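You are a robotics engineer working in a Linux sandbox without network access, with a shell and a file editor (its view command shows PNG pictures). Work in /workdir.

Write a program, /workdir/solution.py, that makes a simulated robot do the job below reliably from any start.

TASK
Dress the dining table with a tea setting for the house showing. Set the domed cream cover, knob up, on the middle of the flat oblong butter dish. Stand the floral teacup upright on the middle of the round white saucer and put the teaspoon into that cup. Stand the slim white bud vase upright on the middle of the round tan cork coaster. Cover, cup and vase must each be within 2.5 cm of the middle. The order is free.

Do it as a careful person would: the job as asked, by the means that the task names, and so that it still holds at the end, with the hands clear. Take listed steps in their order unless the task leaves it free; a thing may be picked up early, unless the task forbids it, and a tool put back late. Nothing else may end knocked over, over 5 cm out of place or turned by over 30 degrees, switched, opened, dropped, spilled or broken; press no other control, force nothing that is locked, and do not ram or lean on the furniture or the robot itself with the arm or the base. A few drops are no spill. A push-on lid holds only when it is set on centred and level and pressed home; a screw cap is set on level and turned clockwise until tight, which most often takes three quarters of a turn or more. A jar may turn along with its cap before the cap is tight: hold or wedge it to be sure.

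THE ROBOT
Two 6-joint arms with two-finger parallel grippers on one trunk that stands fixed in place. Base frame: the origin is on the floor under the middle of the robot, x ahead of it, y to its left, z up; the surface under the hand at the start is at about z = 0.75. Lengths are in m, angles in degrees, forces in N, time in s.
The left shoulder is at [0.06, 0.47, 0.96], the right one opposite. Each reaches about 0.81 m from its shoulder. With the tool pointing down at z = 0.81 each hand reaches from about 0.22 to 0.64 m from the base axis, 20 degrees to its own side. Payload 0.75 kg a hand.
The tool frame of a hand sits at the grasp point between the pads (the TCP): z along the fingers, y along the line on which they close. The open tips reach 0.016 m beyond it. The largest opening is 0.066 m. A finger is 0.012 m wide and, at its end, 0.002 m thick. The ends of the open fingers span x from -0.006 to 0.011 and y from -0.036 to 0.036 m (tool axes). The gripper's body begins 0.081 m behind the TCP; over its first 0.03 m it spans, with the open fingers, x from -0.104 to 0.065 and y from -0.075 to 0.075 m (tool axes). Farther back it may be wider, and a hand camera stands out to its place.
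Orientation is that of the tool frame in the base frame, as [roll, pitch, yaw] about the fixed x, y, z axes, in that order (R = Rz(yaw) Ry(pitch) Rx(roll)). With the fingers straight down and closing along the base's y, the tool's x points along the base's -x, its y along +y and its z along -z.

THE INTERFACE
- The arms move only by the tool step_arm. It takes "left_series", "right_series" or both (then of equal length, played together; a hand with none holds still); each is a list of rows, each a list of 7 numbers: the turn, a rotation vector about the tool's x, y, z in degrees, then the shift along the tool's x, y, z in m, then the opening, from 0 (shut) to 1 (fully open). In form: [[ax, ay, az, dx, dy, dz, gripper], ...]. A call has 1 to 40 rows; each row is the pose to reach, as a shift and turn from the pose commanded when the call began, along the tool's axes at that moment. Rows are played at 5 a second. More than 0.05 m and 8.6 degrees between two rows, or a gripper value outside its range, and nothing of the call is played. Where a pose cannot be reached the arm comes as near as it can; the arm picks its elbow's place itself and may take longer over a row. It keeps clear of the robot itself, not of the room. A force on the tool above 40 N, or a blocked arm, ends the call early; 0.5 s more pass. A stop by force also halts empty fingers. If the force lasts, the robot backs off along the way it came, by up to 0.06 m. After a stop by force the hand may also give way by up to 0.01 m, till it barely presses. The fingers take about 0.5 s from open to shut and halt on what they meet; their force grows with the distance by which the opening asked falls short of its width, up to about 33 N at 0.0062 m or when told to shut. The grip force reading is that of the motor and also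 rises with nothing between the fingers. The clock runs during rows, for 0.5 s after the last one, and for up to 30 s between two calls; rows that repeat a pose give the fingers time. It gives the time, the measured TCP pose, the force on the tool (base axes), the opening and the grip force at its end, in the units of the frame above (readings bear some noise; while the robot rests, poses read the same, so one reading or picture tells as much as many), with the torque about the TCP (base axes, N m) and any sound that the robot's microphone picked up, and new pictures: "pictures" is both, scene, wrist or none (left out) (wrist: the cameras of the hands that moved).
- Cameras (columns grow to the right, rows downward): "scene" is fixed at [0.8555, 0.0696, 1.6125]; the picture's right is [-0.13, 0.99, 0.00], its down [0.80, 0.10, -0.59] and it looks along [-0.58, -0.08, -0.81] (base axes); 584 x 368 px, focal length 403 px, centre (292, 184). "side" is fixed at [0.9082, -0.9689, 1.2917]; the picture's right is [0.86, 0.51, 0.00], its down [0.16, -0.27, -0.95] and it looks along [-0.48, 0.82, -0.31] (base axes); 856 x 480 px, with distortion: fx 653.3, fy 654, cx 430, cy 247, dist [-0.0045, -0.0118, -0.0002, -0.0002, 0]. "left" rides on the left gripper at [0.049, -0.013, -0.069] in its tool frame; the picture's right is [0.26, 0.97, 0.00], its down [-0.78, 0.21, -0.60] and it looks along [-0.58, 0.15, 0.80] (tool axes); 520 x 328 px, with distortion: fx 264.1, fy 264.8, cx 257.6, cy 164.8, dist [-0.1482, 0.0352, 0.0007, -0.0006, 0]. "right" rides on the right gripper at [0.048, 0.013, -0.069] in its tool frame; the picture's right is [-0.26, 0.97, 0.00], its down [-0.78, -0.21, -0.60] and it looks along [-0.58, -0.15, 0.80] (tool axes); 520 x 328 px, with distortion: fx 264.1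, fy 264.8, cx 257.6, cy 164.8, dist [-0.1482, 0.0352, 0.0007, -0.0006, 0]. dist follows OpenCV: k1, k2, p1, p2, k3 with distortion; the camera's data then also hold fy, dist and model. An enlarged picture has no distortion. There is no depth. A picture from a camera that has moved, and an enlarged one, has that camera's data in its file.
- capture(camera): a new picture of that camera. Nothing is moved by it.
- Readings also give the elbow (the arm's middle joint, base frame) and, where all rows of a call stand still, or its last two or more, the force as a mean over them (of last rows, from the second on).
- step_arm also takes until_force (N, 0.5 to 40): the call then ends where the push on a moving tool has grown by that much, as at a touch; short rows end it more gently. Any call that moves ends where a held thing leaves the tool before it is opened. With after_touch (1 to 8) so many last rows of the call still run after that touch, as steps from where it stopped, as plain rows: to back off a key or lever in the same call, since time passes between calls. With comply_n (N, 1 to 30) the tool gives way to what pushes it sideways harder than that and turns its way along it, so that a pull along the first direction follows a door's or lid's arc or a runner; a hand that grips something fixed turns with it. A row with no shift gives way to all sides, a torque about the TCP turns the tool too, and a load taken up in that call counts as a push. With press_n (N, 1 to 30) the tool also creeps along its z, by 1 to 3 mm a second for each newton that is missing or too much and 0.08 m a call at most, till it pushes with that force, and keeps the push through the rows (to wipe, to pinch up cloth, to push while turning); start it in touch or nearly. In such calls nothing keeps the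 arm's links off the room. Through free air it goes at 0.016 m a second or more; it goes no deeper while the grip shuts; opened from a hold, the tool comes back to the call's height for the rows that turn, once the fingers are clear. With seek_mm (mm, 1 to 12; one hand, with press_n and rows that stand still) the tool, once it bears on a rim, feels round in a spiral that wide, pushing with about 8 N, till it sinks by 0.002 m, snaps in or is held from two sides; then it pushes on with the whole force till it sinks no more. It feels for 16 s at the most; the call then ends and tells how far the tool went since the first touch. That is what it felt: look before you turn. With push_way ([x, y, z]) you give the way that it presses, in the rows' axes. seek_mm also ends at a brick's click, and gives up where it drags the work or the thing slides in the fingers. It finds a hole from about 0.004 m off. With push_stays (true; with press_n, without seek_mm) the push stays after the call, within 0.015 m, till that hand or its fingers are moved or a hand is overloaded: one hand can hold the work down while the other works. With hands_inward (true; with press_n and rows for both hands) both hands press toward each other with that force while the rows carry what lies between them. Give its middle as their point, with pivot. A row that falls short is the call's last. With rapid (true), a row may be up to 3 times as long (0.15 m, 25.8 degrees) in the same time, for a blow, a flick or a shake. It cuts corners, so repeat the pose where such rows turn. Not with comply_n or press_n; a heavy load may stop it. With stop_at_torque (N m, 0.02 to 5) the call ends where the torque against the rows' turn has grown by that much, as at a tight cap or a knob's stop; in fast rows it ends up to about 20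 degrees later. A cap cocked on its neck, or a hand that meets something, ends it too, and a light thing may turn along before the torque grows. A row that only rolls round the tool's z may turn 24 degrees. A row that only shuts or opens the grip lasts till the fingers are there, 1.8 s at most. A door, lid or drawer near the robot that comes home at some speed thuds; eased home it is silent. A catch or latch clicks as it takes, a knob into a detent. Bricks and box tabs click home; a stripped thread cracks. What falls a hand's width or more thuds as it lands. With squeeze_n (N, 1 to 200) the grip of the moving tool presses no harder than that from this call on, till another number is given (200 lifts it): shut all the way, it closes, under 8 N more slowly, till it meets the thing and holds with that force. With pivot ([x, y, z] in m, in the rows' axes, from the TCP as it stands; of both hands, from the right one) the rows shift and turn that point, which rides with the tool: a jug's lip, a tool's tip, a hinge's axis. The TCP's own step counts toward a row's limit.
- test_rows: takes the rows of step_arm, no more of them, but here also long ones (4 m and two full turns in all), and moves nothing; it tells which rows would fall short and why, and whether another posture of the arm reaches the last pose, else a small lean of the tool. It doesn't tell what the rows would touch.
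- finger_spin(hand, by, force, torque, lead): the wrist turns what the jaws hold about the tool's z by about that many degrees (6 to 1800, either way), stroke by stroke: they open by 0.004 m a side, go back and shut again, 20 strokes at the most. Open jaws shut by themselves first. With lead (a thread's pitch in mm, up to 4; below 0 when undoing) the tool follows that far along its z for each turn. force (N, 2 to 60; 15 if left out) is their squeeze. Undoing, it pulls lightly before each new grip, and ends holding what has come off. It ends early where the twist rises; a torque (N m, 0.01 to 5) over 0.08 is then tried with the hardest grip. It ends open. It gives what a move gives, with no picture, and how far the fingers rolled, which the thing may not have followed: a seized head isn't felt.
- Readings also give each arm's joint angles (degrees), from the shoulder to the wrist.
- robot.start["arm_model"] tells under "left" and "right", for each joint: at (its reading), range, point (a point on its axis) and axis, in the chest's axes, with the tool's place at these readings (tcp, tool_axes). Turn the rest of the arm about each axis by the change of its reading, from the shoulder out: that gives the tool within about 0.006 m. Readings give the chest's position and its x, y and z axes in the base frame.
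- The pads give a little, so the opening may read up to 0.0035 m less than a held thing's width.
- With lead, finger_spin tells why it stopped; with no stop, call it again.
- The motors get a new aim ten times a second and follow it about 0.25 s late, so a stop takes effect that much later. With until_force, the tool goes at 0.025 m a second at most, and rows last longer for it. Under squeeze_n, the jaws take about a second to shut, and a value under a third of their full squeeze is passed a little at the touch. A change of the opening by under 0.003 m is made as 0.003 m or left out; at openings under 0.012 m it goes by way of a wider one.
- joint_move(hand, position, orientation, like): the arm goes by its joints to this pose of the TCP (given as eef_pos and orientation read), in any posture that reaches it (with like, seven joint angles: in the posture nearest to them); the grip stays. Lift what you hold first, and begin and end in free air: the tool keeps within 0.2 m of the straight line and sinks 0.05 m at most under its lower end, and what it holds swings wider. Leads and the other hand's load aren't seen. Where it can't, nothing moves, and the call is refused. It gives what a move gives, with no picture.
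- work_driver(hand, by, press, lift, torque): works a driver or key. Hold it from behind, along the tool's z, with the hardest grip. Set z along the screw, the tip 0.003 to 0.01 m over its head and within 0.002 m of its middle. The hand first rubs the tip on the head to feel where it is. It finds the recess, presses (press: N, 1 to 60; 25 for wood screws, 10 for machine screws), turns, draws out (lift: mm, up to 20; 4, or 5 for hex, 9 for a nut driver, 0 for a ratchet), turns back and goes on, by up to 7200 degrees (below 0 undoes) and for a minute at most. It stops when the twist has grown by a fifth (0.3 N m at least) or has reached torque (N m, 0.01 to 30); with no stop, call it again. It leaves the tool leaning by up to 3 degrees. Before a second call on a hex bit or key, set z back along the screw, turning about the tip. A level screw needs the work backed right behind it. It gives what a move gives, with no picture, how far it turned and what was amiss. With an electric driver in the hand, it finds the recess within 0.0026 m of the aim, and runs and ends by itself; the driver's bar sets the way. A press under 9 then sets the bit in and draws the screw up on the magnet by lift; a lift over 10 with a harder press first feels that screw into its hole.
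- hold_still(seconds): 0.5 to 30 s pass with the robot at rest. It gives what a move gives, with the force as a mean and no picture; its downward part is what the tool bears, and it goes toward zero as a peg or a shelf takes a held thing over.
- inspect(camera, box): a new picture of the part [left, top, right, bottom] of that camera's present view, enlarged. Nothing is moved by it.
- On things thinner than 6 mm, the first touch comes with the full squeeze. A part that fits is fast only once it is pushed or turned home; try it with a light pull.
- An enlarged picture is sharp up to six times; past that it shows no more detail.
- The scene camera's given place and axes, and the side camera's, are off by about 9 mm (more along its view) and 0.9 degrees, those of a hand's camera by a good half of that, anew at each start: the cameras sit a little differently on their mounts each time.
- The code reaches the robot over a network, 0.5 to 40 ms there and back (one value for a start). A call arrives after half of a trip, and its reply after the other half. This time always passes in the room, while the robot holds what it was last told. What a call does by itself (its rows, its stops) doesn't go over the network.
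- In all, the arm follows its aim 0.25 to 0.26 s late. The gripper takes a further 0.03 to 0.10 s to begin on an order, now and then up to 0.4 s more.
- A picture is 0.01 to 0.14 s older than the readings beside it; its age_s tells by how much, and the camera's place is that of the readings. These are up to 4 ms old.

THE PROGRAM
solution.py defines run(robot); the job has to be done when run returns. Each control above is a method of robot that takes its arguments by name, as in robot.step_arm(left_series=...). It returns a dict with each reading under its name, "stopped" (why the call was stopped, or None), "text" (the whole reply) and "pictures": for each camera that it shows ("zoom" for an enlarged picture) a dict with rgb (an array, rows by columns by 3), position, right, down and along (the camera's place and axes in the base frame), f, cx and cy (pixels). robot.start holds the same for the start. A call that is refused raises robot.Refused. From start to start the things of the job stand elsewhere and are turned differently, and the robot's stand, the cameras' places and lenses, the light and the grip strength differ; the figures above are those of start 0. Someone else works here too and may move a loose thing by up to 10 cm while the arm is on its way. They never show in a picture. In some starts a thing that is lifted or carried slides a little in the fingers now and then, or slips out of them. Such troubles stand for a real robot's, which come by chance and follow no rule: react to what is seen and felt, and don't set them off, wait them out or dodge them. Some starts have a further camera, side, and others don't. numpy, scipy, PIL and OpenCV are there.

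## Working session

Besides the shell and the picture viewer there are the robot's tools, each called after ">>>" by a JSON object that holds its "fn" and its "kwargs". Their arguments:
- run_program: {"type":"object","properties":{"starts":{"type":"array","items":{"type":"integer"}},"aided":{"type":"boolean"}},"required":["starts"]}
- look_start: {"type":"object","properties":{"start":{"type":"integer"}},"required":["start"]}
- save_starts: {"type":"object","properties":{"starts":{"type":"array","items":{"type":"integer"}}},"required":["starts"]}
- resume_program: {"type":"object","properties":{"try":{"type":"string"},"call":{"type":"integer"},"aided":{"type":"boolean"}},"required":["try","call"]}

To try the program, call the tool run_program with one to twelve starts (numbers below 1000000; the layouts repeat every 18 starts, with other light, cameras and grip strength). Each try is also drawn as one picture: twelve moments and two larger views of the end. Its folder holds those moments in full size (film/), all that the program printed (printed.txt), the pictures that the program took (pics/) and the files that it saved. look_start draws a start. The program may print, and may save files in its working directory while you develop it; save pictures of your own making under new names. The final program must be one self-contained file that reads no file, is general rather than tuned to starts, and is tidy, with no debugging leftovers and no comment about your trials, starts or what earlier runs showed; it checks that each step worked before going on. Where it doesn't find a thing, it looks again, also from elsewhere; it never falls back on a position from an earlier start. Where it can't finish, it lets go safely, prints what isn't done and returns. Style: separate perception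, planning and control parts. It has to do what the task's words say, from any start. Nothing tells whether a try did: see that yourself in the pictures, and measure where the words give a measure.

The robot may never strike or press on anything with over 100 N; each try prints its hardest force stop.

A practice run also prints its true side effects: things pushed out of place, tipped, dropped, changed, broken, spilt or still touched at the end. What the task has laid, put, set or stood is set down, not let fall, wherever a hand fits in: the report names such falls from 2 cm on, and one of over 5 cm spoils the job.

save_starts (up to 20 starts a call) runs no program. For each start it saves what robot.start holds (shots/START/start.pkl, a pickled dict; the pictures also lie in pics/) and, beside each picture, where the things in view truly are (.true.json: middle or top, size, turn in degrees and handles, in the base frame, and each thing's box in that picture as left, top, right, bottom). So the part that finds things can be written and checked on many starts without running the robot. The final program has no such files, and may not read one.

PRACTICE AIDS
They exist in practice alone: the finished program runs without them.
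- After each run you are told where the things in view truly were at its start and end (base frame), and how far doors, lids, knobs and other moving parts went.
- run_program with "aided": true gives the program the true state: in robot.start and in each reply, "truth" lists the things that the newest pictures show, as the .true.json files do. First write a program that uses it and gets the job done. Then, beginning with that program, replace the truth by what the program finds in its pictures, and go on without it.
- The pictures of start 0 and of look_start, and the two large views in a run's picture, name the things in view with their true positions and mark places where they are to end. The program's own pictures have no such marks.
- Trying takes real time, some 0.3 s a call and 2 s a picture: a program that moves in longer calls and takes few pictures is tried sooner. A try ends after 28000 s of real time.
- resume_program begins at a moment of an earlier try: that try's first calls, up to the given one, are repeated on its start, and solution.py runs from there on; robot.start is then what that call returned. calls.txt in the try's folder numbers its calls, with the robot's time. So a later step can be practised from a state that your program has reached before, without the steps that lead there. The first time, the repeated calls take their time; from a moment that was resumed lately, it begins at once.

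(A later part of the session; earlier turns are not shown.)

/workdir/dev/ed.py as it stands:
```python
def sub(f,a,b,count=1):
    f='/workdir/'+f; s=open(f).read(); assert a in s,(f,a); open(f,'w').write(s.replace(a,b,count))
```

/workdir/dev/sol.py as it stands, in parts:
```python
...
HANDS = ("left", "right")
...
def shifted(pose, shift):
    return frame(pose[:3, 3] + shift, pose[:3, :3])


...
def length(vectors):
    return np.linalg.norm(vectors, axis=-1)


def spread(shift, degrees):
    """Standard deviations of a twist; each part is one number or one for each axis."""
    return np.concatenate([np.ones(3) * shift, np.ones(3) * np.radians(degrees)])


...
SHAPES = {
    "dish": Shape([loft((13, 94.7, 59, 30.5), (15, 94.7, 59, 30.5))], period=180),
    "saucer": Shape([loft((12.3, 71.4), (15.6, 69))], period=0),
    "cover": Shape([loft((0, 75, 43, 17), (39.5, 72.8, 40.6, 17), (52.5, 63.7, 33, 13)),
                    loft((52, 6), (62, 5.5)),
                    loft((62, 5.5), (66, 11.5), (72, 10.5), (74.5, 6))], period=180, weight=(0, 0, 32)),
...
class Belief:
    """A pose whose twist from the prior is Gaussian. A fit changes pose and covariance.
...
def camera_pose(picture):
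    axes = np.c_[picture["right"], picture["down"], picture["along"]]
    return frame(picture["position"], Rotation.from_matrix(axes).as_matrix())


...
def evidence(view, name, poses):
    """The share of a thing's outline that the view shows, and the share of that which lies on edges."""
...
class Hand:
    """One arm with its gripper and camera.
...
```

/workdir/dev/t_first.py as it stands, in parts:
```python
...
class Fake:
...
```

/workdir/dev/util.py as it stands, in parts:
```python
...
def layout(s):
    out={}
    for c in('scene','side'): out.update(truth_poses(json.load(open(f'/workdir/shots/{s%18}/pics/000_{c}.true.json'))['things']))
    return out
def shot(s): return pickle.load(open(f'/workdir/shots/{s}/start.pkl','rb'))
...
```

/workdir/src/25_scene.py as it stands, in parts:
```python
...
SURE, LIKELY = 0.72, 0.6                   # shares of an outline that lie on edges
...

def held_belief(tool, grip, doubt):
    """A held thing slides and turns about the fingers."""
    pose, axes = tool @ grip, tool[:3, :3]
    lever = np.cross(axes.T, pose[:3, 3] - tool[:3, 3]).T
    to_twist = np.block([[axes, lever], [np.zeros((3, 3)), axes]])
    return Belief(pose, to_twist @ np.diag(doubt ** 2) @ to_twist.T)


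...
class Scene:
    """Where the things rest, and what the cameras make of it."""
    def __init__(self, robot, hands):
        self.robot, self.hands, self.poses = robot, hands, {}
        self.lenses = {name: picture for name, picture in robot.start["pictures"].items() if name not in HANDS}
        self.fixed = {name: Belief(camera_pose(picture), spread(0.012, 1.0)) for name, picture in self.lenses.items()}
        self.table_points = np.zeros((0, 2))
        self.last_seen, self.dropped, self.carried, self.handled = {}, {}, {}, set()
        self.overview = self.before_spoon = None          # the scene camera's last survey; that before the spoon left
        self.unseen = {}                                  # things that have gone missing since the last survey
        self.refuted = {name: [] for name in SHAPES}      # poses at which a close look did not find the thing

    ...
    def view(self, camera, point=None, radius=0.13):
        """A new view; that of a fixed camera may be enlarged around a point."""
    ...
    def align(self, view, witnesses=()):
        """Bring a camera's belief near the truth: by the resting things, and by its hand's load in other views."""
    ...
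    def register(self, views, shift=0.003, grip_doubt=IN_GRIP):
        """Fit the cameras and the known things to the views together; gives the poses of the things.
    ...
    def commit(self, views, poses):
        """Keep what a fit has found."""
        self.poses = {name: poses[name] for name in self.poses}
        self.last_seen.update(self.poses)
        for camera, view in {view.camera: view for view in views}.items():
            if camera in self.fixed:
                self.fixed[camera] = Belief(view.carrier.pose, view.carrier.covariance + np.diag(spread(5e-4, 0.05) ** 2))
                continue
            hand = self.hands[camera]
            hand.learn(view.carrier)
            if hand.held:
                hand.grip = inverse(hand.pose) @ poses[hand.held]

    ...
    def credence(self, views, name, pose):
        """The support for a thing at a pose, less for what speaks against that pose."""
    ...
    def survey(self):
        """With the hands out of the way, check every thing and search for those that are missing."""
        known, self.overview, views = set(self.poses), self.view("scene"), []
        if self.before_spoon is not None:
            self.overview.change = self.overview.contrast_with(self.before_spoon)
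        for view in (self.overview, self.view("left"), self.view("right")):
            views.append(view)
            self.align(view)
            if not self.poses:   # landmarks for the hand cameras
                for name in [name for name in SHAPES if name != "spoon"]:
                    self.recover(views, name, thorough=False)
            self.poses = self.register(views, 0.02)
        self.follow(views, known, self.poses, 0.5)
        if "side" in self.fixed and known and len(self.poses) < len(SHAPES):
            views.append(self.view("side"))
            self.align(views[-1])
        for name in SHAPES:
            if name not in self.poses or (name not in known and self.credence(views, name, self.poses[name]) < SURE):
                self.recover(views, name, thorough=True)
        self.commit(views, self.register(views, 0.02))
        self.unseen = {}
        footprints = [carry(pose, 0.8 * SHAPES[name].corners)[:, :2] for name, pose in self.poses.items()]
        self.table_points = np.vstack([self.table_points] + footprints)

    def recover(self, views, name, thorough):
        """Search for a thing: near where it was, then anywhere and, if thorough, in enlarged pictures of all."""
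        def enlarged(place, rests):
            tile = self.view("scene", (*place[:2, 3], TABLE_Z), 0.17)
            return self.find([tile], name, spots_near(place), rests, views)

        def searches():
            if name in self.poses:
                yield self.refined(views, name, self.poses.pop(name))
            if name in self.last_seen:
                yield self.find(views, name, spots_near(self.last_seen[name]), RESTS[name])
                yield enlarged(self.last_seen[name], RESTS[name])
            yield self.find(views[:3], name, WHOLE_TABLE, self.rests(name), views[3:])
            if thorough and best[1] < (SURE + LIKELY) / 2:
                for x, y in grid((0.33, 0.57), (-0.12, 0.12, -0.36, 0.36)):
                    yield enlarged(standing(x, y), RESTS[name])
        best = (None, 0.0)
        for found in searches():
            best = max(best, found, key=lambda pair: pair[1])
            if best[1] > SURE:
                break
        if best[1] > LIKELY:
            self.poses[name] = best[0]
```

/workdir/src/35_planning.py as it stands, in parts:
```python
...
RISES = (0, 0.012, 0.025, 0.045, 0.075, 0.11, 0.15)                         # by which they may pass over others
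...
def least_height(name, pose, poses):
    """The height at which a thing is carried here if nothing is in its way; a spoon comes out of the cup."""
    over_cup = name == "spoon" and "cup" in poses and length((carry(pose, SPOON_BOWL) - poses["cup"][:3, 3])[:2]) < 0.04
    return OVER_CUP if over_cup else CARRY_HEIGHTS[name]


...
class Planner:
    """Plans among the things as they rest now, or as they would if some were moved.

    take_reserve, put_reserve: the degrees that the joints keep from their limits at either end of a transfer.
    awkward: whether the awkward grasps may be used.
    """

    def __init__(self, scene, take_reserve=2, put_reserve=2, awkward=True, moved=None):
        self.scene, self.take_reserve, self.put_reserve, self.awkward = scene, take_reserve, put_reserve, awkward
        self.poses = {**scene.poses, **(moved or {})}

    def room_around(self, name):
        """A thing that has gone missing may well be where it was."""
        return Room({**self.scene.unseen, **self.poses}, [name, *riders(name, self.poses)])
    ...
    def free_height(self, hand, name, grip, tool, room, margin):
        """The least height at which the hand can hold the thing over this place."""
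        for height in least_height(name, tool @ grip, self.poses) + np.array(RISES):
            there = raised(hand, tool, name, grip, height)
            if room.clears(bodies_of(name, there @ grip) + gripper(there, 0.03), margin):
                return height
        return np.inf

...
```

```bash
cd /workdir && cat src/40_control.py src/50_task.py; cat dev/x_debug.py dev/x_drop.py
```

```text
# ======================================================================================
# Control
# ======================================================================================

FRICTION = np.radians([0.12, 0.85, 0.35, 0.15, 0.3, 0.15])   # the lead that keeps each joint moving
ROW_SHIFT, ROW_TURN = 0.028, np.radians(6.0)                 # the most that a row moves at full pace
SQUEEZE = 30
HELD_WIDTHS = {"cover": (0.008, 0.030), "vase": (0.018, 0.061), "cup": (0.0012, 0.009), "spoon": (0.0012, 0.013)}


class Setback(Exception):
    """A step did not go as planned."""


class Hand:
    """One arm with its gripper and camera.

    Its true pose is that of the joint readings plus errors: six joint offsets and a twist for the rest.
    A Kalman filter learns them from the pictures.
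    """

    def __init__(self, robot, side):
        self.robot, self.side, self.arm = robot, side, Arm(robot.start, side)
        self.errors = np.zeros(12)
        self.covariance = np.diag(np.r_[np.radians([2, 2, 3, 3, 3, 4]), spread((0.008, 0.008, 0.004), 0.5)] ** 2)
        self.sag, self.friction = np.zeros(6), FRICTION.copy()
        self.opening, self.held, self.grip = FULL_OPENING, None, None
        self.tried = []        # the poses at which it has set out to grasp
        self._read(robot.start)
        self.command = self.arm.tool(self.joints)
        picture = robot.start["pictures"].get(side) or robot.capture(camera=side)["pictures"][side]
        self.mount = true_mount(picture, inverse(self.command) @ camera_pose(picture), self.width)

    def _read(self, reply):
        reading = frame(reply[self.side + "_eef_pos"], turn("xyz", reply[self.side + "_orientation"]))
        self.joints, self.width = self.arm.joints(reading), reply[self.side + "_gripper_width"]

    # ---- where it truly is

    def pose_at(self, joints):
        return nudged(self.arm.tool(joints + self.errors[:6]), self.errors[6:])

    @property
    def pose(self):
        return self.pose_at(self.joints)

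    def joints_for(self, poses):
        """The joint readings at which the tool truly is at these poses, and whether it can get there."""
        tools = np.array(poses)
        tools[..., :3, 3] -= self.errors[6:9]
        tools[..., :3, :3] = cv2.Rodrigues(-self.errors[9:])[0] @ tools[..., :3, :3]
        joints = self.arm.joints(tools) - self.errors[:6]
        within = (joints > JOINT_LOW).all(-1) & (joints < JOINT_HIGH).all(-1)
        return joints, within & (self.arm.spare_reach(tools) > 0.001)

    def bodies(self):
        upper, fore, _ = self.arm.links(self.joints + self.errors[:6])
        return gripper(self.pose, self.width) + [(ARM_LINK, upper), (ARM_LINK, fore)]

    def _sensitivity(self):
        columns = [difference(self.pose_at(self.joints + step), self.pose) / 1e-4 for step in 1e-4 * np.eye(6)]
        return np.c_[np.transpose(columns), np.eye(6)]

    def belief(self):
        sensitivity = self._sensitivity()
        return Belief(self.pose, sensitivity @ self.covariance @ sensitivity.T)

    def learn(self, belief):
        """Take over what a fit has made of this hand's belief."""
        gain = self.covariance @ self._sensitivity().T @ belief.weight
        self.errors += gain @ difference(belief.pose, belief.prior)
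        self.errors[6:] += difference(belief.pose, self.pose)
        self.covariance -= gain @ (np.linalg.inv(belief.weight) - belief.covariance) @ gain.T
        self.forget(0.1)

    def forget(self, amount):
        """The errors change with posture and load; an amount of 1 stands for a long move."""
        self.covariance[6:, 6:] += amount * np.diag(spread(0.003, 0.8) ** 2)

    # ---- moves

    def _play(self, aims, **options):
        """Command the joint values, one row each."""
        for first in range(0, len(aims), 40):
            tools = [self.arm.tool(aim) for aim in aims[first:first + 40]]
            steps = [inverse(self.command) @ tool for tool in tools]
            rows = [[*Rotation.from_matrix(step[:3, :3]).as_rotvec(degrees=True), *step[:3, 3],
                     self.opening / FULL_OPENING] for step in steps]
            try:
                reply = self.robot.step_arm(**{self.side + "_series": np.array(rows).tolist()}, **options)
            except self.robot.Refused as refusal:
                raise Setback(f"the {self.side} arm refused a move: {refusal}") from refusal
            self._read(reply)
            self.command = tools[-1]
            if reply["stopped"]:   # the arm now holds itself where it is; in doubt, aim a little high
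                self.command, self.sag = self.arm.tool(self.joints), FRICTION * (0, 1, 0, 0, 0, 0)
                raise Setback(f"the {self.side} arm stopped: {reply['stopped']}")

    def _follow(self, path, pace, touching=False):
        """Ease along a path of joint readings, leading each joint by its friction, and learn how it lags."""
        path = np.vstack([self.joints, path])
        tools = [self.arm.tool(joints) for joints in path]
        steps = np.array([difference(after, before) for before, after in zip(tools, tools[1:])])
        effort = np.cumsum(np.r_[0, np.maximum(length(steps[:, :3]) / ROW_SHIFT, length(steps[:, 3:]) / ROW_TURN)])
        time = np.linspace(0, 1, int(1.3 * effort[-1] / pace) + 3)
        eased = effort[-1] * (time - 0.3 * np.sin(2 * np.pi * time) / (2 * np.pi))
        course = np.transpose([np.interp(eased, effort, values) for values in path.T])
        aims, way = [], np.zeros(6)
        for before, after in zip(course, course[1:]):
            way = np.clip(way + np.clip((after - before) / np.radians(0.15), -1, 1), -1, 1)
            aims.append(after + self.sag + self.friction * way)
        aims += [aims[-1], course[-1] + self.sag]
        self._play(np.maximum(aims, JOINT_LOW - np.radians([5, 0, 5, 5, 5, 5])))
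        self.forget(effort[-1] / 15)
        if not touching:
            lag = np.clip(course[-1] - self.joints, -0.03, 0.03)
            self.sag = np.clip(self.sag + 0.65 * lag, -0.1, 0.1)
            self.friction = np.clip(self.friction + 0.2 * lag * way, 0.5 * FRICTION, 2 * FRICTION)

    def swing(self, pose):
        """Go to the pose by the joints' shortest way."""
        joints = np.clip(self.joints_for(pose)[0], JOINT_LOW, JOINT_HIGH)
        self._follow(np.linspace(self.joints, joints, 20)[1:], 1.0)

    def go(self, poses, pace, touching=False):
        """Go through the poses, as near to each as the joints allow."""
        joints = np.unwrap(np.vstack([self.joints, self.joints_for(poses)[0]]), axis=0)[1:]
        self._follow(np.clip(joints, JOINT_LOW, JOINT_HIGH), pace, touching)

    def reach(self, pose, pace=0.5, tolerance=0.0012):
        """Go straight to the pose, and correct till the hand is there."""
        for _ in range(5):
            miss = difference(pose, self.pose)
            if length(miss[:3]) < tolerance and length(miss[3:]) < 10 * tolerance:
                return
            self.go(line(self.pose, pose), pace)
        if length(difference(pose, self.pose)[:3]) > tolerance + 0.004:
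            raise Setback(f"the {self.side} hand does not get where it is sent")

    def open(self, opening):
        self.opening = opening
        self._play([self.joints + self.sag] * 3)

    def shut(self):
        self.opening = 0.0
        self._play([self.joints + self.sag] * 7, squeeze_n=SQUEEZE)

    def feels(self, name):
        """Whether the shut fingers are as far apart as this thing keeps them."""
        least, most = HELD_WIDTHS[name]
        return least < self.width < most
# ======================================================================================
# The task
# ======================================================================================

STEPS = {"cover": "set the cover on the butter dish", "cup": "stand the cup on the saucer",
         "spoon": "put the spoon into the cup", "vase": "stand the vase on the coaster"}
ROUNDS = 20              # of looking at the table and moving one thing
CARRY_TRIES = 4
# Where the left hand waits and looks from (x, y, z, azimuth); the right one mirrors it.
VIEWPOINTS = [(0.30, 0.46, 1.08, -72), (0.28, 0.20, 1.08, -15), (0.50, 0.30, 1.08, -90), (0.30, 0.40, 1.08, -20)]


def disturbed(before, now):
    """Whether any thing has gone, or is so far from where it was that a plan no longer holds."""
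    changes = [difference(now[name], before[name]) for name in before if name in now]
    return len(changes) < len(before) or any(length(change[:3]) > 0.015 or length(change[3:]) > 0.25
                                             for change in changes)


def withdraw(hand, viewpoint=0):
    """Rise clear of the things with empty fingers, and go to a viewpoint."""
    if hand.opening == 0:
        hand.open(min(hand.width + 0.03, FULL_OPENING))
    if bottom(gripper(hand.pose, hand.width)) < HOVER_Z - 0.02:
        near = within_reach(hand, backed_off(hand.pose, NEAR))
        hand.go(line(hand.pose, near) + line(near, hover_over(hand, hand.pose)), 0.6)
    x, y, z, azimuth = VIEWPOINTS[viewpoint % len(VIEWPOINTS)]
    mirror = 1 if hand.side == "left" else -1
    place = tool_at((x, mirror * y, z), 0, mirror * azimuth, 5)
    if length(difference(place, hand.pose)[:3]) > 0.05 or hand.opening < FULL_OPENING:
        hand.opening = FULL_OPENING
        hand.swing(place)


def pick_up(scene, hand, name, grasp):
    """Close in on a thing, looking at each stage, and grip it."""
    planned = dict(scene.poses)

    def target():
        if not scene.look(hand, name):
            scene.refute(name)
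        if disturbed(planned, scene.poses):
            raise Setback(f"the table has changed on the way to the {name}")
        return scene.poses[name] @ grasp

    hand.tried.append(planned[name] @ grasp)
    hand.opening = opening_for(name, planned[name] @ grasp, planned)
    hand.swing(hover_over(hand, planned[name] @ grasp))
    hand.reach(backed_off(target(), NEAR), 0.6, 0.003)
    flat = SHAPES[name].flat
    hand.reach(shifted(target(), 0.006 * flat * UP), 0.3)
    tool = target()
    hand.reach(shifted(tool, 0.004 * flat * UP), 0.2)
    if flat:   # the fingertips go down to what it lies on
        room = min(room_below(tool, opening, scene.poses) for opening in (0.01, hand.opening))
        drop = np.clip(room, 0, 0.012) + 0.0035
        hand.go(line(hand.pose, shifted(tool, -drop * UP)), 0.1, touching=True)
    hand.shut()
    if not hand.feels(name):
        raise Setback(f"the fingers missed the {name}")
    scene.picked_up(hand, name)
    hand.forget(0.5)


def lift(scene, hand):
    name, pose = hand.held, hand.pose @ hand.grip
    height = least_height(name, pose, scene.poses)
    height += floor_under(carry(pose, SHAPES[name].corners), scene.poses).max() - TABLE_Z
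    if lowest(name, pose) < TABLE_Z + height - 0.005:
        sideways = way_out(name, pose, scene.poses)
        if sideways.any():
            hand.go(line(hand.pose, shifted(hand.pose, sideways + 0.005 * UP)), 0.2, touching=True)
        hand.reach(raised(hand, hand.pose, name, hand.grip, height), 0.3, 0.008)


def check_hold(scene, hand, point=None):
    if not (hand.feels(hand.held) and scene.look(hand, hand.held, point)):
        raise Setback(f"the {hand.held} is not in the fingers as it was")


def bring(scene, hand, intended):
    """Carry the held thing till it is just over its seat, or over a stopover; gives that goal."""
    name, planned, planner = hand.held, dict(scene.poses), Planner(scene)
    goal = planner.goal_of_held(hand, intended)
    if goal is None:
        raise Setback(f"there is no way to carry the {name}")

    def checked(goal):
        check_hold(scene, hand, goal[:3, 3])
        if disturbed(planned, scene.poses):
            raise Setback(f"the table has changed on the way with the {name}")
        if is_stopover(name, goal):
            return goal
        return min(seats(name, scene.poses), key=lambda seat: length(difference(seat, goal)))

    hand.go(planner.safest_path(hand, goal), 0.6)
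    goal = checked(goal)
    hand.reach(shifted(goal, 0.015 * UP) @ inverse(hand.grip), 0.3, 0.002)
    return checked(goal)


def set_down(scene, hand, goal):
    """Lower the held thing till it rests at the goal, let go and see where it is."""
    name = hand.held
    hand.reach(shifted(goal, 0.004 * UP) @ inverse(hand.grip), 0.2)
    hand.go(line(hand.pose, shifted(goal, -0.002 * UP) @ inverse(hand.grip)), 0.1, touching=True)
    let_go(scene, hand)
    scene.look(hand, name, goal[:3, 3])


def let_go(scene, hand):
    opening = opening_for(hand.held, hand.pose, scene.poses)
    scene.released(hand)
    hand.open(opening)
    hand.forget(0.5)


def put_back(scene, hand):
    """Take the held thing to where it came from, and set it down as it hangs."""
    name = hand.held
    hand.go(Planner(scene).safest_path(hand, scene.last_seen[name]), 0.6)
    corners = carry(hand.pose @ hand.grip, SHAPES[name].corners)
    drop = (corners[:, 2] - floor_under(corners, scene.poses)).min() + 0.002
    hand.go(line(hand.pose, shifted(hand.pose, -drop * UP)), 0.2, touching=True)


def deliver(scene, hand, intended):
    """Set the held thing down at its goal or, failing that, where it came from. The hand ends empty."""
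    name = hand.held
    for attempt in range(CARRY_TRIES + 1):
        try:
            if attempt == CARRY_TRIES:
                put_back(scene, hand)
                break
            lift(scene, hand)
            check_hold(scene, hand)
            return set_down(scene, hand, bring(scene, hand, intended))
        except Setback as setback:
            print(setback)
        if not hand.held:
            return
        hand.shut()
        if not hand.feels(name):
            scene.lost(hand)
            raise Setback(f"the {name} has slipped from the fingers")
    let_go(scene, hand)


def run(robot):
    hands = {side: Hand(robot, side) for side in HANDS}
    scene = Scene(robot, hands)
    agenda, fruitless = Agenda(scene), 0
    for rounds_left in range(ROUNDS, -1, -1):
        try:
            for hand in hands.values():
                withdraw(hand, fruitless)
            scene.survey()
            if not agenda.open_steps() or fruitless == len(VIEWPOINTS) or not rounds_left:
                break
            step = agenda.advance() or (agenda.make_room() if fruitless else None)
            fruitless = 0 if step else fruitless + 1
            if step:
                name, hand, grasp, goal = step
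                for other in hands.values():
                    withdraw(other)
                pick_up(scene, hand, name, grasp)
                deliver(scene, hand, goal)
        except Setback as setback:
            print(setback)
    for name, step in STEPS.items():
        print(("done: " if is_done(name, scene.poses) else "NOT done: ") + step)
# ---------------------------------------------------------------- debug wrappers (dev only)
import time as _time, pickle as _pickle, traceback as _tb
_NAMES={'butter dish lid':'cover','floral teacup':'cup','teaspoon':'spoon','bud vase':'vase','coaster':'coaster','gold-rimmed saucer':'saucer','butter dish':'dish'}
_log=open('log.txt','w'); _S={'n':0,'truth':{},'t':0,'calls':0}
np.set_printoptions(suppress=True,precision=1,linewidth=220)
def _p(*a): print(f"[{_S['calls']} {_S['t']:.0f}s]",*a,file=_log,flush=True)
_print=print
class _Robot:
    def __init__(s,r): s._r=r; s.start=r.start; s.Refused=r.Refused; s._take(r.start)
    def _take(s,rep):
        _S['t']=rep.get('time',_S['t'])
        for o in rep.get('truth') or []:
            if o['name'] in _NAMES and 'centre' in o: 
                k=_NAMES[o['name']]; old=_S['truth'].get(k); _S['truth'][k]=o
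                if old and k not in _S.get('busy',()) and length(np.subtract(old['centre'],o['centre']))>0.004: _p('MOVED',k,old['centre'],'->',o['centre'],'yaw',old.get('yaw'),o.get('yaw'),'tilt',o.get('tilt'))
        if rep.get('stopped'): _p('STOPPED',rep['stopped'],'|',rep['text'][:300].replace('\n',' '))
        for l in rep.get('text','').split('\n'):
            if any(w in l.lower() for w in ('sound','heard','thud','short')): _p('TEXT',l[:200])
    def __getattr__(s,k):
        f=getattr(s._r,k)
        def g(**kw):
            rep=f(**kw); _S['calls']+=1; s._take(rep)
            if _S.get('rec') is not None and k in ('capture','inspect'): _S['rec'].append((k,kw,_pack(list(rep['pictures'].values())[0])))
            return rep
        return g
def _draw(view,poses):
    im=np.ascontiguousarray((255*(np.clip(view.image,0,255)/255)**0.8).astype(np.uint8))
    for name in poses:
        o=seen_outline(view,name,poses,90)
        for p in view.pixels(carry(poses[name],o.points)):
            x,y=np.round(p).astype(int)
            if 0<=x<im.shape[1] and 0<=y<im.shape[0]: im[y:y+2,x:x+2]=(255,0,0)
    return cv2.resize(im,(600,368))
_MID={'cover':(0,0,.0372),'cup':(.0143,0,.033),'vase':(0,0,.075),'spoon':(0,0,.0068),'dish':(0,0,.0075),'saucer':(0,0,.0078),'coaster':(0,0,.003)}
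_commit=Scene.commit
def _c(self,views,poses):
    before={s:h.pose for s,h in self.hands.items()}; grips={s:h.grip for s,h in self.hands.items()}
    _commit(self,views,poses); _S['n']+=1; n=_S['n']
    cv2.imwrite(f'look{n:02d}.jpg',np.hstack([_draw(v,poses) for v in views[:3]])[...,::-1])
    _S['busy']=[h.held for h in self.hands.values()]
    _p(f'LOOK {n}',' '.join(f"{name[:3]}:"+'/'.join(('%d'%(e*100) if s>0.15 else '-') for s,e in [evidence(v,name,poses) for v in views]) for name in poses))
    for v in views:
        if v.camera in self.hands:
            h=self.hands[v.camera]; sc=[1e3,1e3,1e3,57,57,57]
            _p('   ',v.camera,'corr',difference(h.pose,before[v.camera])*sc,f'w {h.width*1e3:.1f}',*(['grip',difference(h.grip,grips[v.camera])[3:]*57,(carry(h.grip,_MID[h.held])-carry(grips[v.camera],_MID[h.held]))*1e3,f'tilt {tilt_of(poses[h.held]):.1f}'] if h.held else []))
    if _S['truth']:
        e={k:(carry(poses[k],_MID[k])-_S['truth'][k]['centre'])*1e3 for k in poses if k in _S['truth']}
        g=np.median(list(e.values()),0)*[1,1,0]
        _p('    err',g,' '.join(f"{k[:3]}{x-g}"+(f"t{_S['truth'][k].get('tilt')}" if _S['truth'][k].get('tilt') else '') for k,x in e.items() if length(x-g)>3 or _S['truth'][k].get('tilt')))
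Scene.commit=_c
def _wrap(f,show):
    def g(*a,**k):
        t=_time.process_time()
        try: r=f(*a,**k)
        except Setback as e: _p('SETBACK in',f.__name__,e); raise
        if f.__name__!='check_hold': _p(f.__name__,show(r,*a),f'cpu {_time.process_time()-t:.1f}')
        return r
    return g
Scene.find=_wrap(Scene.find,lambda r,s,v,n,sp,*a:f'{n} spots {len(sp)} -> {None if r[0] is None else np.round(r[0][:3,3]*1e3)} {r[1]:.2f}')
_show=lambda r,s,n,*a:f'{n if isinstance(n,str) else n.held} '+('none' if not r else f'{r[0].side} goal {np.round(r[2][:3,3]*1e3)} tilt {180-tilt_of(r[2]@r[1]):.0f} q {np.degrees(r[0].joints_for(r[2]@r[1])[0]).round()}')
Planner.plan=_wrap(Planner.plan,_show); Planner.aside=_wrap(Planner.aside,_show)
Planner.safest_path=_wrap(Planner.safest_path,lambda r,s,h,g:'heights '+' '.join('%d'%round((lowest(h.held,T@h.grip)-TABLE_Z)*100) for T in r))
Hand.reach=_wrap(Hand.reach,lambda r,h,T,*a:f'miss {difference(T,h.pose)*[1e3,1e3,1e3,57,57,57]}')
Hand.shut=_wrap(Hand.shut,lambda r,h:f'width {h.width*1e3:.1f} z {h.pose[2,3]*1e3:.1f} tips {room_below(h.pose,h.width,{})*1e3:.1f} sag {np.degrees(h.sag)}')
Hand.open=_wrap(Hand.open,lambda r,h,o:f'width {h.width*1e3:.1f} z {h.pose[2,3]*1e3:.1f}')
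for _n in ('pick_up','deliver','set_down','bring','put_back','check_hold'): globals()[_n]=_wrap(globals()[_n],lambda r,*a:'ok')
def _pack(p): return {**{k:v for k,v in p.items() if k!='rgb'},'png':cv2.imencode('.png',np.ascontiguousarray(p['rgb']))[1]}
_vinit=View.__init__
def _vi(self,picture,*a): _vinit(self,picture,*a); self.picture=picture
View.__init__=_vi
def _state(sc):
    d={k:v for k,v in sc.__dict__.items() if k not in ('robot','hands','fixed','lenses','overview','before_spoon')}
    d['fixed']={k:(b.pose,b.prior,b.doubt) for k,b in sc.fixed.items()}
    d['lenses']={k:{**p,'rgb':p['rgb'].shape} for k,p in sc.lenses.items()}
    d['hands']={s:{k:v for k,v in h.__dict__.items() if k not in ('robot','arm')} for s,h in sc.hands.items()}
    d['start']={k:v for k,v in sc.robot.start.items() if k in ('arm_model','chest position','chest axes')}
    o=sc.overview
    d['overview']=None if o is None else (_pack(o.picture),o.carrier.pose,o.change is not None)
    d['before_spoon']=None if sc.before_spoon is None else cv2.imencode('.png',np.clip(sc.before_spoon+0.5,0,255).astype(np.uint8))[1]
    return _pickle.dumps(d)
def _record(f):
    def g(self,*a):
        st=_state(self); _S['rec']=[]
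        r=f(self,*a)
        _pickle.dump(dict(kind=f.__name__,args=[x.side if isinstance(x,Hand) else x for x in a],state=st,calls=_S['rec'],truth=dict(_S['truth']),result=r),open(f"state{_S['n']:02d}.pkl",'wb')); _S['rec']=None
        return r
    return g
Scene.look=_record(Scene.look); Scene.survey=_record(Scene.survey)
_run=run
def run(robot):
    try: _run(_Robot(robot))
    except Exception: _p(_tb.format_exc()); raise
    _print('end:',' '.join(f"{k} {apart(frame(_S['truth'][k]['centre'])@frame(rotation=turn('z',_S['truth'][k]['yaw']))@frame(np.negative(_MID[k])),frame(_S['truth'][b]['centre']))*1e3:.0f}" for k,b in BASES.items() if k in _S['truth'] and b in _S['truth']))
    _print('looks',_S['n'],'cpu',round(_time.process_time()))
# ---------------------------------------------------------------- own drops, to practise recovery (dev only)
_DROPS={'spoon':4,'vase':1,'cup':0,'cover':0}; _D={'left':None}; ROUNDS=26
_picked=Scene.picked_up
def _pu(self,hand,name):
    _picked(self,hand,name)
    if 'rng' not in _D: _D['rng']=np.random.default_rng(int(abs(hand.pose[0,3])*1e7))
    _D['left']=int(_D['rng'].integers(9,24)) if _DROPS[name] else None
Scene.picked_up=_pu
_play0=Hand._play
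def _pl(self,aims,**o):
    if not self.held or o or _D['left'] is None: return _play0(self,aims,**o)
    if _D['left']>=len(aims): _D['left']-=len(aims); return _play0(self,aims,**o)
    k=max(1,_D['left']); _D['left']=None; _DROPS[self.held]-=1
    if self.held=='vase':
        _play0(self,aims[:k]); held,self.held=self.held,None; T=self.pose@self.grip; a=_D['rng'].uniform(0,6.3)
        G=nudged(T,[0,0,0,0.5*np.cos(a),0.5*np.sin(a),0]); G=shifted(G,(TABLE_Z+0.004-lowest('vase',G))*UP)
        self.go(line(self.pose,G@inverse(self.grip)),0.5); self.held=held; aims=[self.joints+self.sag]*3; k=1
    aims=list(aims[:k+2]); tools=[self.arm.tool(a) for a in aims]; tools+=[tools[-1]]*2; steps=[inverse(self.command)@t for t in tools]
    rows=[[*Rotation.from_matrix(s[:3,:3]).as_rotvec(degrees=True),*s[:3,3],(0.0 if i<k else OPENINGS[self.held]/FULL_OPENING)] for i,s in enumerate(steps)]
    reply=self.robot.step_arm(**{self.side+'_series':np.array(rows[-40:]).tolist()}); self._read(reply); self.command=tools[-1]
    _S['busy']=[]; _p('DROPPED',self.held,'from',round(lowest(self.held,self.pose@self.grip)-TABLE_Z,3),(self.pose@self.grip)[:3,3]*1e3)
    raise Setback('own drop of the '+self.held)
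Hand._play=_pl
def _sh(self):
    if self.held and _D['left'] is None and self.width>OPENINGS[self.held]-0.004: self.width=0.0; self.opening=OPENINGS[self.held]; return
    _shut0(self)
_shut0=Hand.shut; Hand.shut=_sh
```

```bash
cd /workdir && cat dev/t_first.py dev/t_plan.py dev/ed.py dev/build.py; ls runs | tail -5
```

```text
"""First survey on the saved start pictures."""
from again import *
from multiprocessing import Pool
class Fake:
    def __init__(s,st): s.start=st
    def capture(s,camera): return {'pictures':{camera:s.start['pictures'][camera]}}
    def inspect(s,camera,box):
        p=s.start['pictures'][camera]; l,t,r,b=box; k=p['rgb'].shape[0]/(b-t)
        return {'pictures':{'zoom':{**p,'rgb':cv2.resize(p['rgb'][t:b,l:r],None,fx=k,fy=k,interpolation=cv2.INTER_CUBIC),'f':p['f']*k,'cx':(p['cx']-l)*k,'cy':(p['cy']-t)*k}}}
def one(s):
    r=Fake(shot(s)); sc=Scene(r,{h:Hand(r,h) for h in HANDS}); t=time.process_time(); keep={}; commit=sc.commit
    def c(v,p): keep['v']=v; commit(v,p)
    sc.commit=c; sc.survey(); tr=layout(s)
    e={n:(sc.poses[n][:2,3]-tr[n][:2,3])*1e3 for n in sc.poses}; g=np.median(list(e.values()),0)
    bad=[f"{n}:{length(x-g):.0f}/y{wrapped(yaw_of(sc.poses[n])-yaw_of(tr[n]),SHAPES[n].period or 1):.0f}" for n,x in e.items() if length(x-g)>8 or abs(wrapped(yaw_of(sc.poses[n])-yaw_of(tr[n]),SHAPES[n].period or 1))>15]
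    miss=[n for n in SHAPES if n not in sc.poses]
    vis=lambda n:[round(evidence(v,n,{k:shifted(p,np.r_[g/1e3,0]) for k,p in tr.items()})[0],1) for v in keep['v']]
    if bad or miss or length(g)>25: return f"{s} g{g} {bad} missing {[(n,vis(n)) for n in miss]} {time.process_time()-t:.0f}s"
if __name__=='__main__':
    with Pool(2) as p:
        for r in p.imap(one,range(int(sys.argv[1]),int(sys.argv[2]))):
            if r: print(r.replace('np.float64',''),flush=True)
from util import *
import sol,os
sol.true_mount=lambda p,m,o:m
np.set_printoptions(suppress=True,precision=2,linewidth=200)
def simulate(s,poses):
    r=type('R',(),{'start':shot(s)}); hands={h:Hand(r,h) for h in HANDS}; sc=Scene(r,hands); sc.poses=poses
    sc.table_points=np.vstack([carry(pose, 0.8 * SHAPES[name].corners)[:, :2] for name, pose in layout(s).items()]+[carry(pose, 0.8 * SHAPES[name].corners)[:, :2] for name, pose in poses.items()])
    out=f'{s:2d}'; ag=Agenda(sc); ag.order=os.environ['ORDER'].split(',') if os.environ.get('ORDER') else ag.order
    for leg in range(10):
        if not ag.open_steps(): break
        t=time.time(); st=ag.advance(); room=not st; st=st or ag.make_room()
        if not st: out+=f' | NONE {ag.open_steps()} {time.time()-t:.0f}s'; break
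        name,hand,g,goal=st; tl=lambda T:round(180-tilt_of(T)); a,b=sc.poses[name]@g,goal@g
        bend=np.degrees(hand.joints_for([a,b])[0][:,2])
        awk=not any(np.allclose(g,x) for x in GRASPS[name])
        out+=f" | {'ASIDE ' if room else ''}{name[:3]}{'*' if awk else ''} {hand.side[0]} t{tl(a)}/{tl(b)} b{bend[0]:.0f}/{bend[1]:.0f} p{np.degrees(hand.joints_for([a,b])[0][:,4].min()):.0f}"+(f' {time.time()-t:.0f}s' if time.time()-t>3 else '')+(f' via' if is_stopover(name,goal) else '')
        if name=='spoon' and not is_stopover(name,goal): goal=shifted(goal,-0.003*UP)
        sc.poses={**sc.poses,**placed(name,goal,riders(name,sc.poses))}
    else: out+=' | NONE loop'
    return out
def free(name,pose,poses):
    others={k:v for k,v in poses.items() if k!=name}
    return Room(others,FLOORS if name in('spoon',) else ()).clears(bodies_of(name,pose),0.002) and 0.3<pose[0,3]<0.72
def scenario(kind,seed):
    rng=np.random.default_rng(seed); s=seed%18; poses=layout(s)
    def seat(n): S=seats(n,poses); poses[n]=S[np.argmin([angle_between(x,poses[n]) for x in S])]
    while True:
        if kind=='moved':
            name=list(BASES)[rng.integers(4)] if rng.random()<0.75 else list(FLOORS)[rng.integers(3)]
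            a=rng.uniform(0,6.3); pose=shifted(poses[name],rng.uniform(0.05,0.1)*np.array([np.cos(a),np.sin(a),0]))
            if (inset(Room(poses,[name]).points,carry(pose,SHAPES[name].corners))<-0.01).all() and 0.3<pose[0,3]<0.72: break
        else:
            name=kind; seat('cover'); seat('cup')
            p=poses[name][:2,3]+rng.random()*(poses[BASES[name]][:2,3]-poses[name][:2,3])+rng.normal(0,0.03 if name=='spoon' else 0.06,2)
            pose=settled(name,standing(*p,rng.uniform(0,360))@RESTS[name][rng.integers(2) if name=='spoon' else 1],poses)
            if free(name,pose,poses) and not in_cup(pose,poses) and (name!='spoon' or apart(pose,poses['cup'])>0.04): break
    poses[name]=pose
    if kind=='vase': poses['spoon']=poses['cup']@spoon_in_cup(180,0,True)
    return s,poses,f'{kind} {seed} {name} {pose[:2,3]} y{yaw_of(pose@inverse(RESTS[name][-1] if tilt_of(pose)>45 else np.eye(4))):.0f} t{tilt_of(pose):.0f}:'
if __name__=='__main__':
    for k in range(int(sys.argv[2]),int(sys.argv[3])):
        s,poses,text=(k,layout(k),'') if sys.argv[1]=='plain' else scenario(sys.argv[1],k)
        print(text,simulate(s,poses),flush=True)
def sub(f,a,b,count=1):
    f='/workdir/'+f; s=open(f).read(); assert a in s,(f,a); open(f,'w').write(s.replace(a,b,count))
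import glob,sys
parts=[open(f).read().strip('\n') for f in sorted(glob.glob('/workdir/src/*.py'))]
text='\n\n\n'.join(parts)+'\n'
open('/workdir/dev/sol.py','w').write(text)
if len(sys.argv)>1:
    for extra in sys.argv[1:]: text+='\n\n'+open(f'/workdir/dev/{extra}.py').read()
open('/workdir/solution.py','w').write(text)
021_start121
021_start124
021_start132
021_start48
021_start50
```

```bash
cd /workdir && cp -r src /tmp/src_v6 && export OMP_NUM_THREADS=1 && cat > /tmp/e.py <<'EOF'
import sys; sys.path.insert(0,'/workdir/dev')
from ed import sub
f='src/25_scene.py'
sub(f,'''        self.fixed = {name: Belief(camera_pose(picture), spread(0.012, 1.0)) for name, picture in self.lenses.items()}
''','''        self.fixed = {name: mounted_belief(camera_pose(picture)) for name, picture in self.lenses.items()}
''')
sub(f,'''def held_belief(tool, grip, doubt):''','''def mounted_belief(camera):
    """The given place of a fixed camera is most off along its view."""
    to_twist = np.kron(np.eye(2), camera[:3, :3])
    return Belief(camera, to_twist @ np.diag(spread((0.008, 0.008, 0.018), 0.8) ** 2) @ to_twist.T)


def held_belief(tool, grip, doubt):''')
sub(f,'''                self.fixed[camera] = Belief(view.carrier.pose, view.carrier.covariance + np.diag(spread(5e-4, 0.05) ** 2))
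''','''                leeway = np.diag(spread(5e-4, 0.05) ** 2)
                self.fixed[camera] = Belief(view.carrier.pose, view.carrier.covariance + leeway)
''')
sub(f,'''            if not self.poses:   # landmarks for the hand cameras
                for name in [name for name in SHAPES if name != "spoon"]:
                    self.recover(views, name, thorough=False)
''','''            if not self.poses:
                self.find_landmarks(views)
''')
sub(f,'''    def recover(self, views, name, thorough):''','''    def find_landmarks(self, views):
        """Find things for the hand cameras to align by; doubtful ones again, once the rest have placed the camera."""
        for _ in range(2):
            self.poses = {name: pose for name, pose in self.poses.items() if self.credence(views, name, pose) > SURE}
            for name in [name for name in SHAPES if name != "spoon" and name not in self.poses]:
                self.recover(views, name, thorough=False)
            self.poses = self.register(views, 0.02)

    def recover(self, views, name, thorough):''')
EOF
python3 /tmp/e.py && python3 dev/build.py x_debug && cd dev && cat > t_land.py <<'EOF'
"""Landmarks of the first survey on the saved start pictures."""
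from t_first import *
def one(s):
    r=Fake(shot(s)); sc=Scene(r,{h:Hand(r,h) for h in HANDS}); t=time.process_time()
    v=sc.overview=sc.view('scene'); sc.align(v); sc.find_landmarks([v]); tr=layout(s)
    e={n:(sc.poses[n][:2,3]-tr[n][:2,3])*1e3 for n in sc.poses}; g=np.median(list(e.values()),0)
    out=[]
    for n in SHAPES:
        if n=='spoon': continue
        vis=evidence(v,n,{k:shifted(p,np.r_[g/1e3,0]) for k,p in tr.items()})[0]
        if n not in e: out.append(f'{n}:miss(v{vis:.1f})')
        elif length(e[n]-g)>10: out.append(f'{n}:FALSE{sc.credence([v],n,sc.poses[n]):.2f}(v{vis:.1f})')
    return f'{s} {out} {time.process_time()-t:.0f}s' if out else None
if __name__=='__main__':
    with Pool(2) as p:
        for r in p.imap(one,range(int(sys.argv[1]),int(sys.argv[2]))):
            if r: print(r,flush=True)
EOF
time python3 t_land.py 100 140
```

```text
100 ['cup:miss(v1.0)'] 6s
103 ['vase:miss(v1.0)'] 5s
105 ['vase:miss(v1.0)'] 5s
110 ['cup:miss(v1.0)'] 6s
117 ['vase:miss(v1.0)', 'coaster:miss(v0.7)'] 8s
128 ['cover:FALSE0.80(v1.0)'] 5s
131 ['cup:FALSE0.66(v1.0)', 'coaster:FALSE0.88(v1.0)'] 7s
138 ['vase:miss(v1.0)'] 6s
real	2m4.465s
user	4m1.090s
sys	0m0.980s
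```

```bash
cd /workdir && grep -n "find_landmarks\|mounted_belief" src/*.py && cd dev && export OMP_NUM_THREADS=1 && time timeout 560 python3 t_first.py 126 134
```

```text
src/25_scene.py:65:def mounted_belief(camera):
src/25_scene.py:110:        self.fixed = {name: mounted_belief(camera_pose(picture)) for name, picture in self.lenses.items()}
src/25_scene.py:354:                self.find_landmarks(views)
src/25_scene.py:368:    def find_landmarks(self, views):
132 g[-3.2  8.1] ['spoon:335/y-178'] missing [] 51s
real	2m14.069s
user	4m16.014s
sys	0m0.489s
```

```bash
cd /workdir/dev && export OMP_NUM_THREADS=1 && (timeout 1500 python3 t_first.py 100 140 > /tmp/first.txt 2>&1; echo end >> /tmp/first.txt) & 
cd /workdir && grep -h "safest_path" runs/021_start114/log.txt runs/021_start*/log.txt | awk '{$1="";$2="";print}' | cut -c1-150 | head -50
```

```text
  safest_path heights 3 3 3 3 4 4 5 5 5 5 5 6 7 8 10 10 10 10 10 8 cpu 0.5
  safest_path heights 3 3 3 4 4 4 4 4 4 4 4 2 cpu 0.4
  safest_path heights 3 3 3 4 4 4 4 4 4 4 4 4 4 4 3 3 cpu 0.5
  safest_path heights 3 3 3 3 3 3 3 3 3 3 3 cpu 0.2
  safest_path heights 3 3 3 3 3 3 3 3 3 3 3 cpu 0.2
  safest_path heights 2 2 2 4 5 6 6 8 9 9 9 cpu 0.3
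  safest_path heights 4 4 4 4 4 4 4 4 4 4 4 4 4 cpu 0.3
  safest_path heights 3 3 3 3 3 3 4 4 5 5 5 5 4 4 4 4 3 cpu 0.4
  safest_path heights 3 3 3 3 3 3 4 4 4 3 3 cpu 0.2
  safest_path heights 2 4 5 6 8 9 9 9 9 9 9 9 9 9 cpu 0.3
  safest_path heights 4 4 4 4 4 4 4 4 4 4 4 4 4 cpu 0.2
  safest_path heights 3 3 3 3 4 4 5 5 5 5 5 6 7 8 10 10 10 10 10 8 cpu 0.5
  safest_path heights 3 3 3 4 4 4 4 4 4 4 4 2 cpu 0.4
  safest_path heights 3 3 3 4 4 4 4 4 4 4 4 4 4 4 3 3 cpu 0.5
  safest_path heights 3 3 3 3 3 3 3 3 3 3 3 cpu 0.2
  safest_path heights 3 3 3 3 3 3 3 3 3 3 3 cpu 0.2
  safest_path heights 2 2 2 4 5 6 6 8 9 9 9 cpu 0.3
  safest_path heights 4 4 4 4 4 4 4 4 4 4 4 4 4 cpu 0.3
  safest_path heights 3 3 3 3 3 4 4 4 4 3 3 3 3 cpu 0.2
  safest_path heights 3 3 3 4 4 4 4 4 4 4 4 4 4 3 3 cpu 0.6
  safest_path heights 1 2 2 2 2 2 2 2 2 2 2 2 2 2 2 2 3 3 3 3 2 2 2 3 3 3 3 3 3 3 3 3 3 3 3 3 3 3 3 3 2 3 3 3 3 4 5 6 8 9 9 9 9 9 9 9 cpu 0.8
  safest_path heights 4 4 4 4 4 4 4 4 4 4 4 cpu 0.2
  safest_path heights 3 3 3 3 3 3 3 3 3 4 5 5 5 5 5 5 5 4 4 4 4 4 3 cpu 0.6
  safest_path heights 3 3 3 3 3 3 3 3 3 3 3 3 4 4 4 3 3 3 cpu 0.3
  safest_path heights 2 2 2 2 2 2 2 2 2 2 2 2 2 2 3 3 5 6 8 9 9 9 9 9 9 9 9 9 cpu 0.6
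  safest_path heights 4 4 4 4 4 4 4 4 4 cpu 0.2
  safest_path heights 3 3 3 3 3 3 4 5 5 5 5 5 5 4 4 4 4 4 3 3 cpu 0.4
  safest_path heights 3 3 3 3 3 3 3 3 3 3 3 3 3 4 4 4 4 3 3 3 cpu 0.3
  safest_path heights 3 4 5 6 6 6 6 8 9 9 9 9 9 cpu 0.3
  safest_path heights 4 4 4 4 4 4 4 4 4 4 4 4 cpu 0.2
  safest_path heights 3 3 3 3 4 4 5 5 5 5 5 6 7 8 10 10 10 10 10 8 cpu 0.5
  safest_path heights 3 3 3 4 4 4 4 4 4 4 4 4 4 4 3 3 cpu 0.5
  safest_path heights 3 3 3 3 3 3 3 3 4 4 4 4 3 3 cpu 0.3
  safest_path heights 2 2 2 4 5 6 6 8 9 9 9 cpu 0.3
  safest_path heights 4 4 4 4 4 4 4 4 4 4 4 4 4 cpu 0.3
  safest_path heights 3 3 4 4 4 4 4 4 4 4 4 4 4 4 3 3 cpu 0.4
  safest_path heights 3 3 3 3 3 3 3 3 3 3 3 3 4 4 4 4 3 3 3 cpu 0.3
  safest_path heights 2 2 2 2 2 2 2 2 2 2 2 4 5 7 8 9 9 9 9 9 9 9 cpu 0.5
  safest_path heights 4 4 4 4 4 4 4 4 4 4 4 4 4 4 4 cpu 0.4
  safest_path heights 3 3 3 3 3 4 5 5 5 5 5 5 4 4 4 4 3 cpu 0.4
  safest_path heights 3 3 3 3 3 3 4 4 4 3 3 cpu 0.2
  safest_path heights 2 4 5 6 6 6 6 6 8 9 9 9 9 9 9 cpu 0.4
  safest_path heights 4 4 4 4 4 4 4 4 4 4 4 4 4 cpu 0.3
```

```bash
cd /workdir && export OMP_NUM_THREADS=1 && (cd dev && timeout 280 python3 t_plan.py plain 0 18 > /tmp/plan_a.txt 2>&1); cat /tmp/plan_a.txt
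```

```text
  0 | cov l t50/50 b80/39 p36 | cup l t10/10 b105/56 p45 | spo l t30/15 b43/54 p65 | vas r t0/0 b57/92 p61
  1 | cov l t40/40 b86/46 p30 | cup l t10/10 b111/54 p41 | spo r t0/45 b79/55 p44 | vas r t30/30 b58/101 p38
  2 | cov l t30/30 b66/58 p37 via | cov r t30/30 b42/53 p44 | cup l t10/10 b102/64 p39 | spo r t10/35 b94/69 p34 | vas r t0/0 b54/99 p59
  3 | cov l t30/30 b89/46 p35 | cup l t10/10 b107/56 p46 | spo l t20/25 b45/49 p61 | vas r t0/0 b71/101 p58
  4 | cov l t40/40 b92/43 p29 | cup l t10/10 b110/64 p46 | spo r t0/45 b53/43 p42 | vas r t0/0 b59/88 p63
  5 | cov l t0/0 b53/44 p70 via | cov r t50/50 b43/54 p28 | cup l t10/10 b98/70 p48 | spo r t20/25 b102/48 p31 | vas r t0/0 b63/113 p55
  6 | cov l t30/30 b46/72 p32 via | cov r t30/30 b50/49 p40 | cup l t10/10 b57/61 p59 via | cup r t10/10 b51/88 p44 | spo r t10/35 b114/51 p28 | vas r t15/15 b53/99 p43
  7 | cov l t15/15 b63/51 p52 via | cov r t40/40 b32/38 p41 | cup l t10/10 b95/52 p43 | spo r t10/35 b77/73 p33 | vas r t15/15 b60/100 p42
  8 | cov l t0/0 b67/53 p63 via | cov r t40/40 b44/50 p30 | cup l t10/10 b114/53 p40 | spo r t10/35 b63/70 p39 | vas r t15/15 b60/107 p40
  9 | cov l t50/50 b32/32 p23 | cup l t10/10 b95/52 p41 | spo r t10/35 b105/55 p35 | vas r t15/15 b46/93 p45
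 10 | cov l t40/40 b62/43 p37 | cup l t10/10 b83/52 p56 | spo r t10/35 b58/48 p36 | vas r t30/30 b55/110 p36
 11 | cov l t57/57 b92/44 p21 | cup l t10/10 b106/55 p46 | spo r t0/45 b69/56 p56 | vas r t0/0 b68/101 p58
 12 | cov l t30/30 b87/50 p37 | cup l t10/10 b120/85 p43 | spo l t0/45 b59/67 p61 | vas r t30/30 b40/92 p33
 13 | cov l t57/57 b69/37 p22 | cup l t10/10 b104/51 p39 | spo r t0/45 b110/47 p35 | vas r t0/0 b58/85 p63
 14 | cov l t30/30 b70/50 p40 | cup l t10/10 b96/52 p53 | spo l t20/25 b51/57 p59 | vas r t15/15 b46/100 p43
 15 | cov l t40/40 b77/40 p31 via | cov r t50/50 b84/41 p26 | cup l t10/10 b50/76 p62 | spo l t0/45 b43/66 p69 | vas r t15/15 b57/103 p41
 16 | cov l t30/30 b90/41 p34 | cup l t10/10 b124/55 p40 | spo l t20/25 b52/60 p59 | vas r t0/0 b68/96 p60
 17 | cov l t57/57 b65/40 p22 | cup l t10/10 b101/50 p42 | spo r t0/45 b68/55 p56 | vas r t45/45 b46/114 p39
```

```bash
cd /workdir && export OMP_NUM_THREADS=1 && cat > /tmp/e.py <<'EOF'
import sys; sys.path.insert(0,'/workdir/dev')
from ed import sub
f='src/35_planning.py'
sub(f,'''    awkward: whether the awkward grasps may be used.
''','''    awkward: whether the awkward grasps may be used, and things other than the spoon be carried high.
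''')
sub(f,'''        for height in least_height(name, tool @ grip, self.poses) + np.array(RISES):
''','''        rises = RISES if self.awkward or name == "spoon" else RISES[:4]
        for height in least_height(name, tool @ grip, self.poses) + np.array(rises):
''')
EOF
python3 /tmp/e.py && python3 dev/build.py x_debug && (cd dev && timeout 500 python3 t_plan.py plain 0 18 > /tmp/plan_b.txt 2>&1); diff /tmp/plan_a.txt /tmp/plan_b.txt; cat /tmp/first.txt
```

```text
8c8
<   7 | cov l t15/15 b63/51 p52 via | cov r t40/40 b32/38 p41 | cup l t10/10 b95/52 p43 | spo r t10/35 b77/73 p33 | vas r t15/15 b60/100 p42
---
>   7 | cov l t15/15 b63/51 p52 3s via | cov r t40/40 b32/38 p41 | cup l t10/10 b95/52 p43 | spo r t10/35 b77/73 p33 | vas r t15/15 b60/100 p42
16c16
<  15 | cov l t40/40 b77/40 p31 via | cov r t50/50 b84/41 p26 | cup l t10/10 b50/76 p62 | spo l t0/45 b43/66 p69 | vas r t15/15 b57/103 p41
---
>  15 | cov l t50/50 b91/36 p22 38s | cup l t10/10 b50/76 p62 | spo l t0/45 b43/66 p69 | vas r t15/15 b57/103 p41
```

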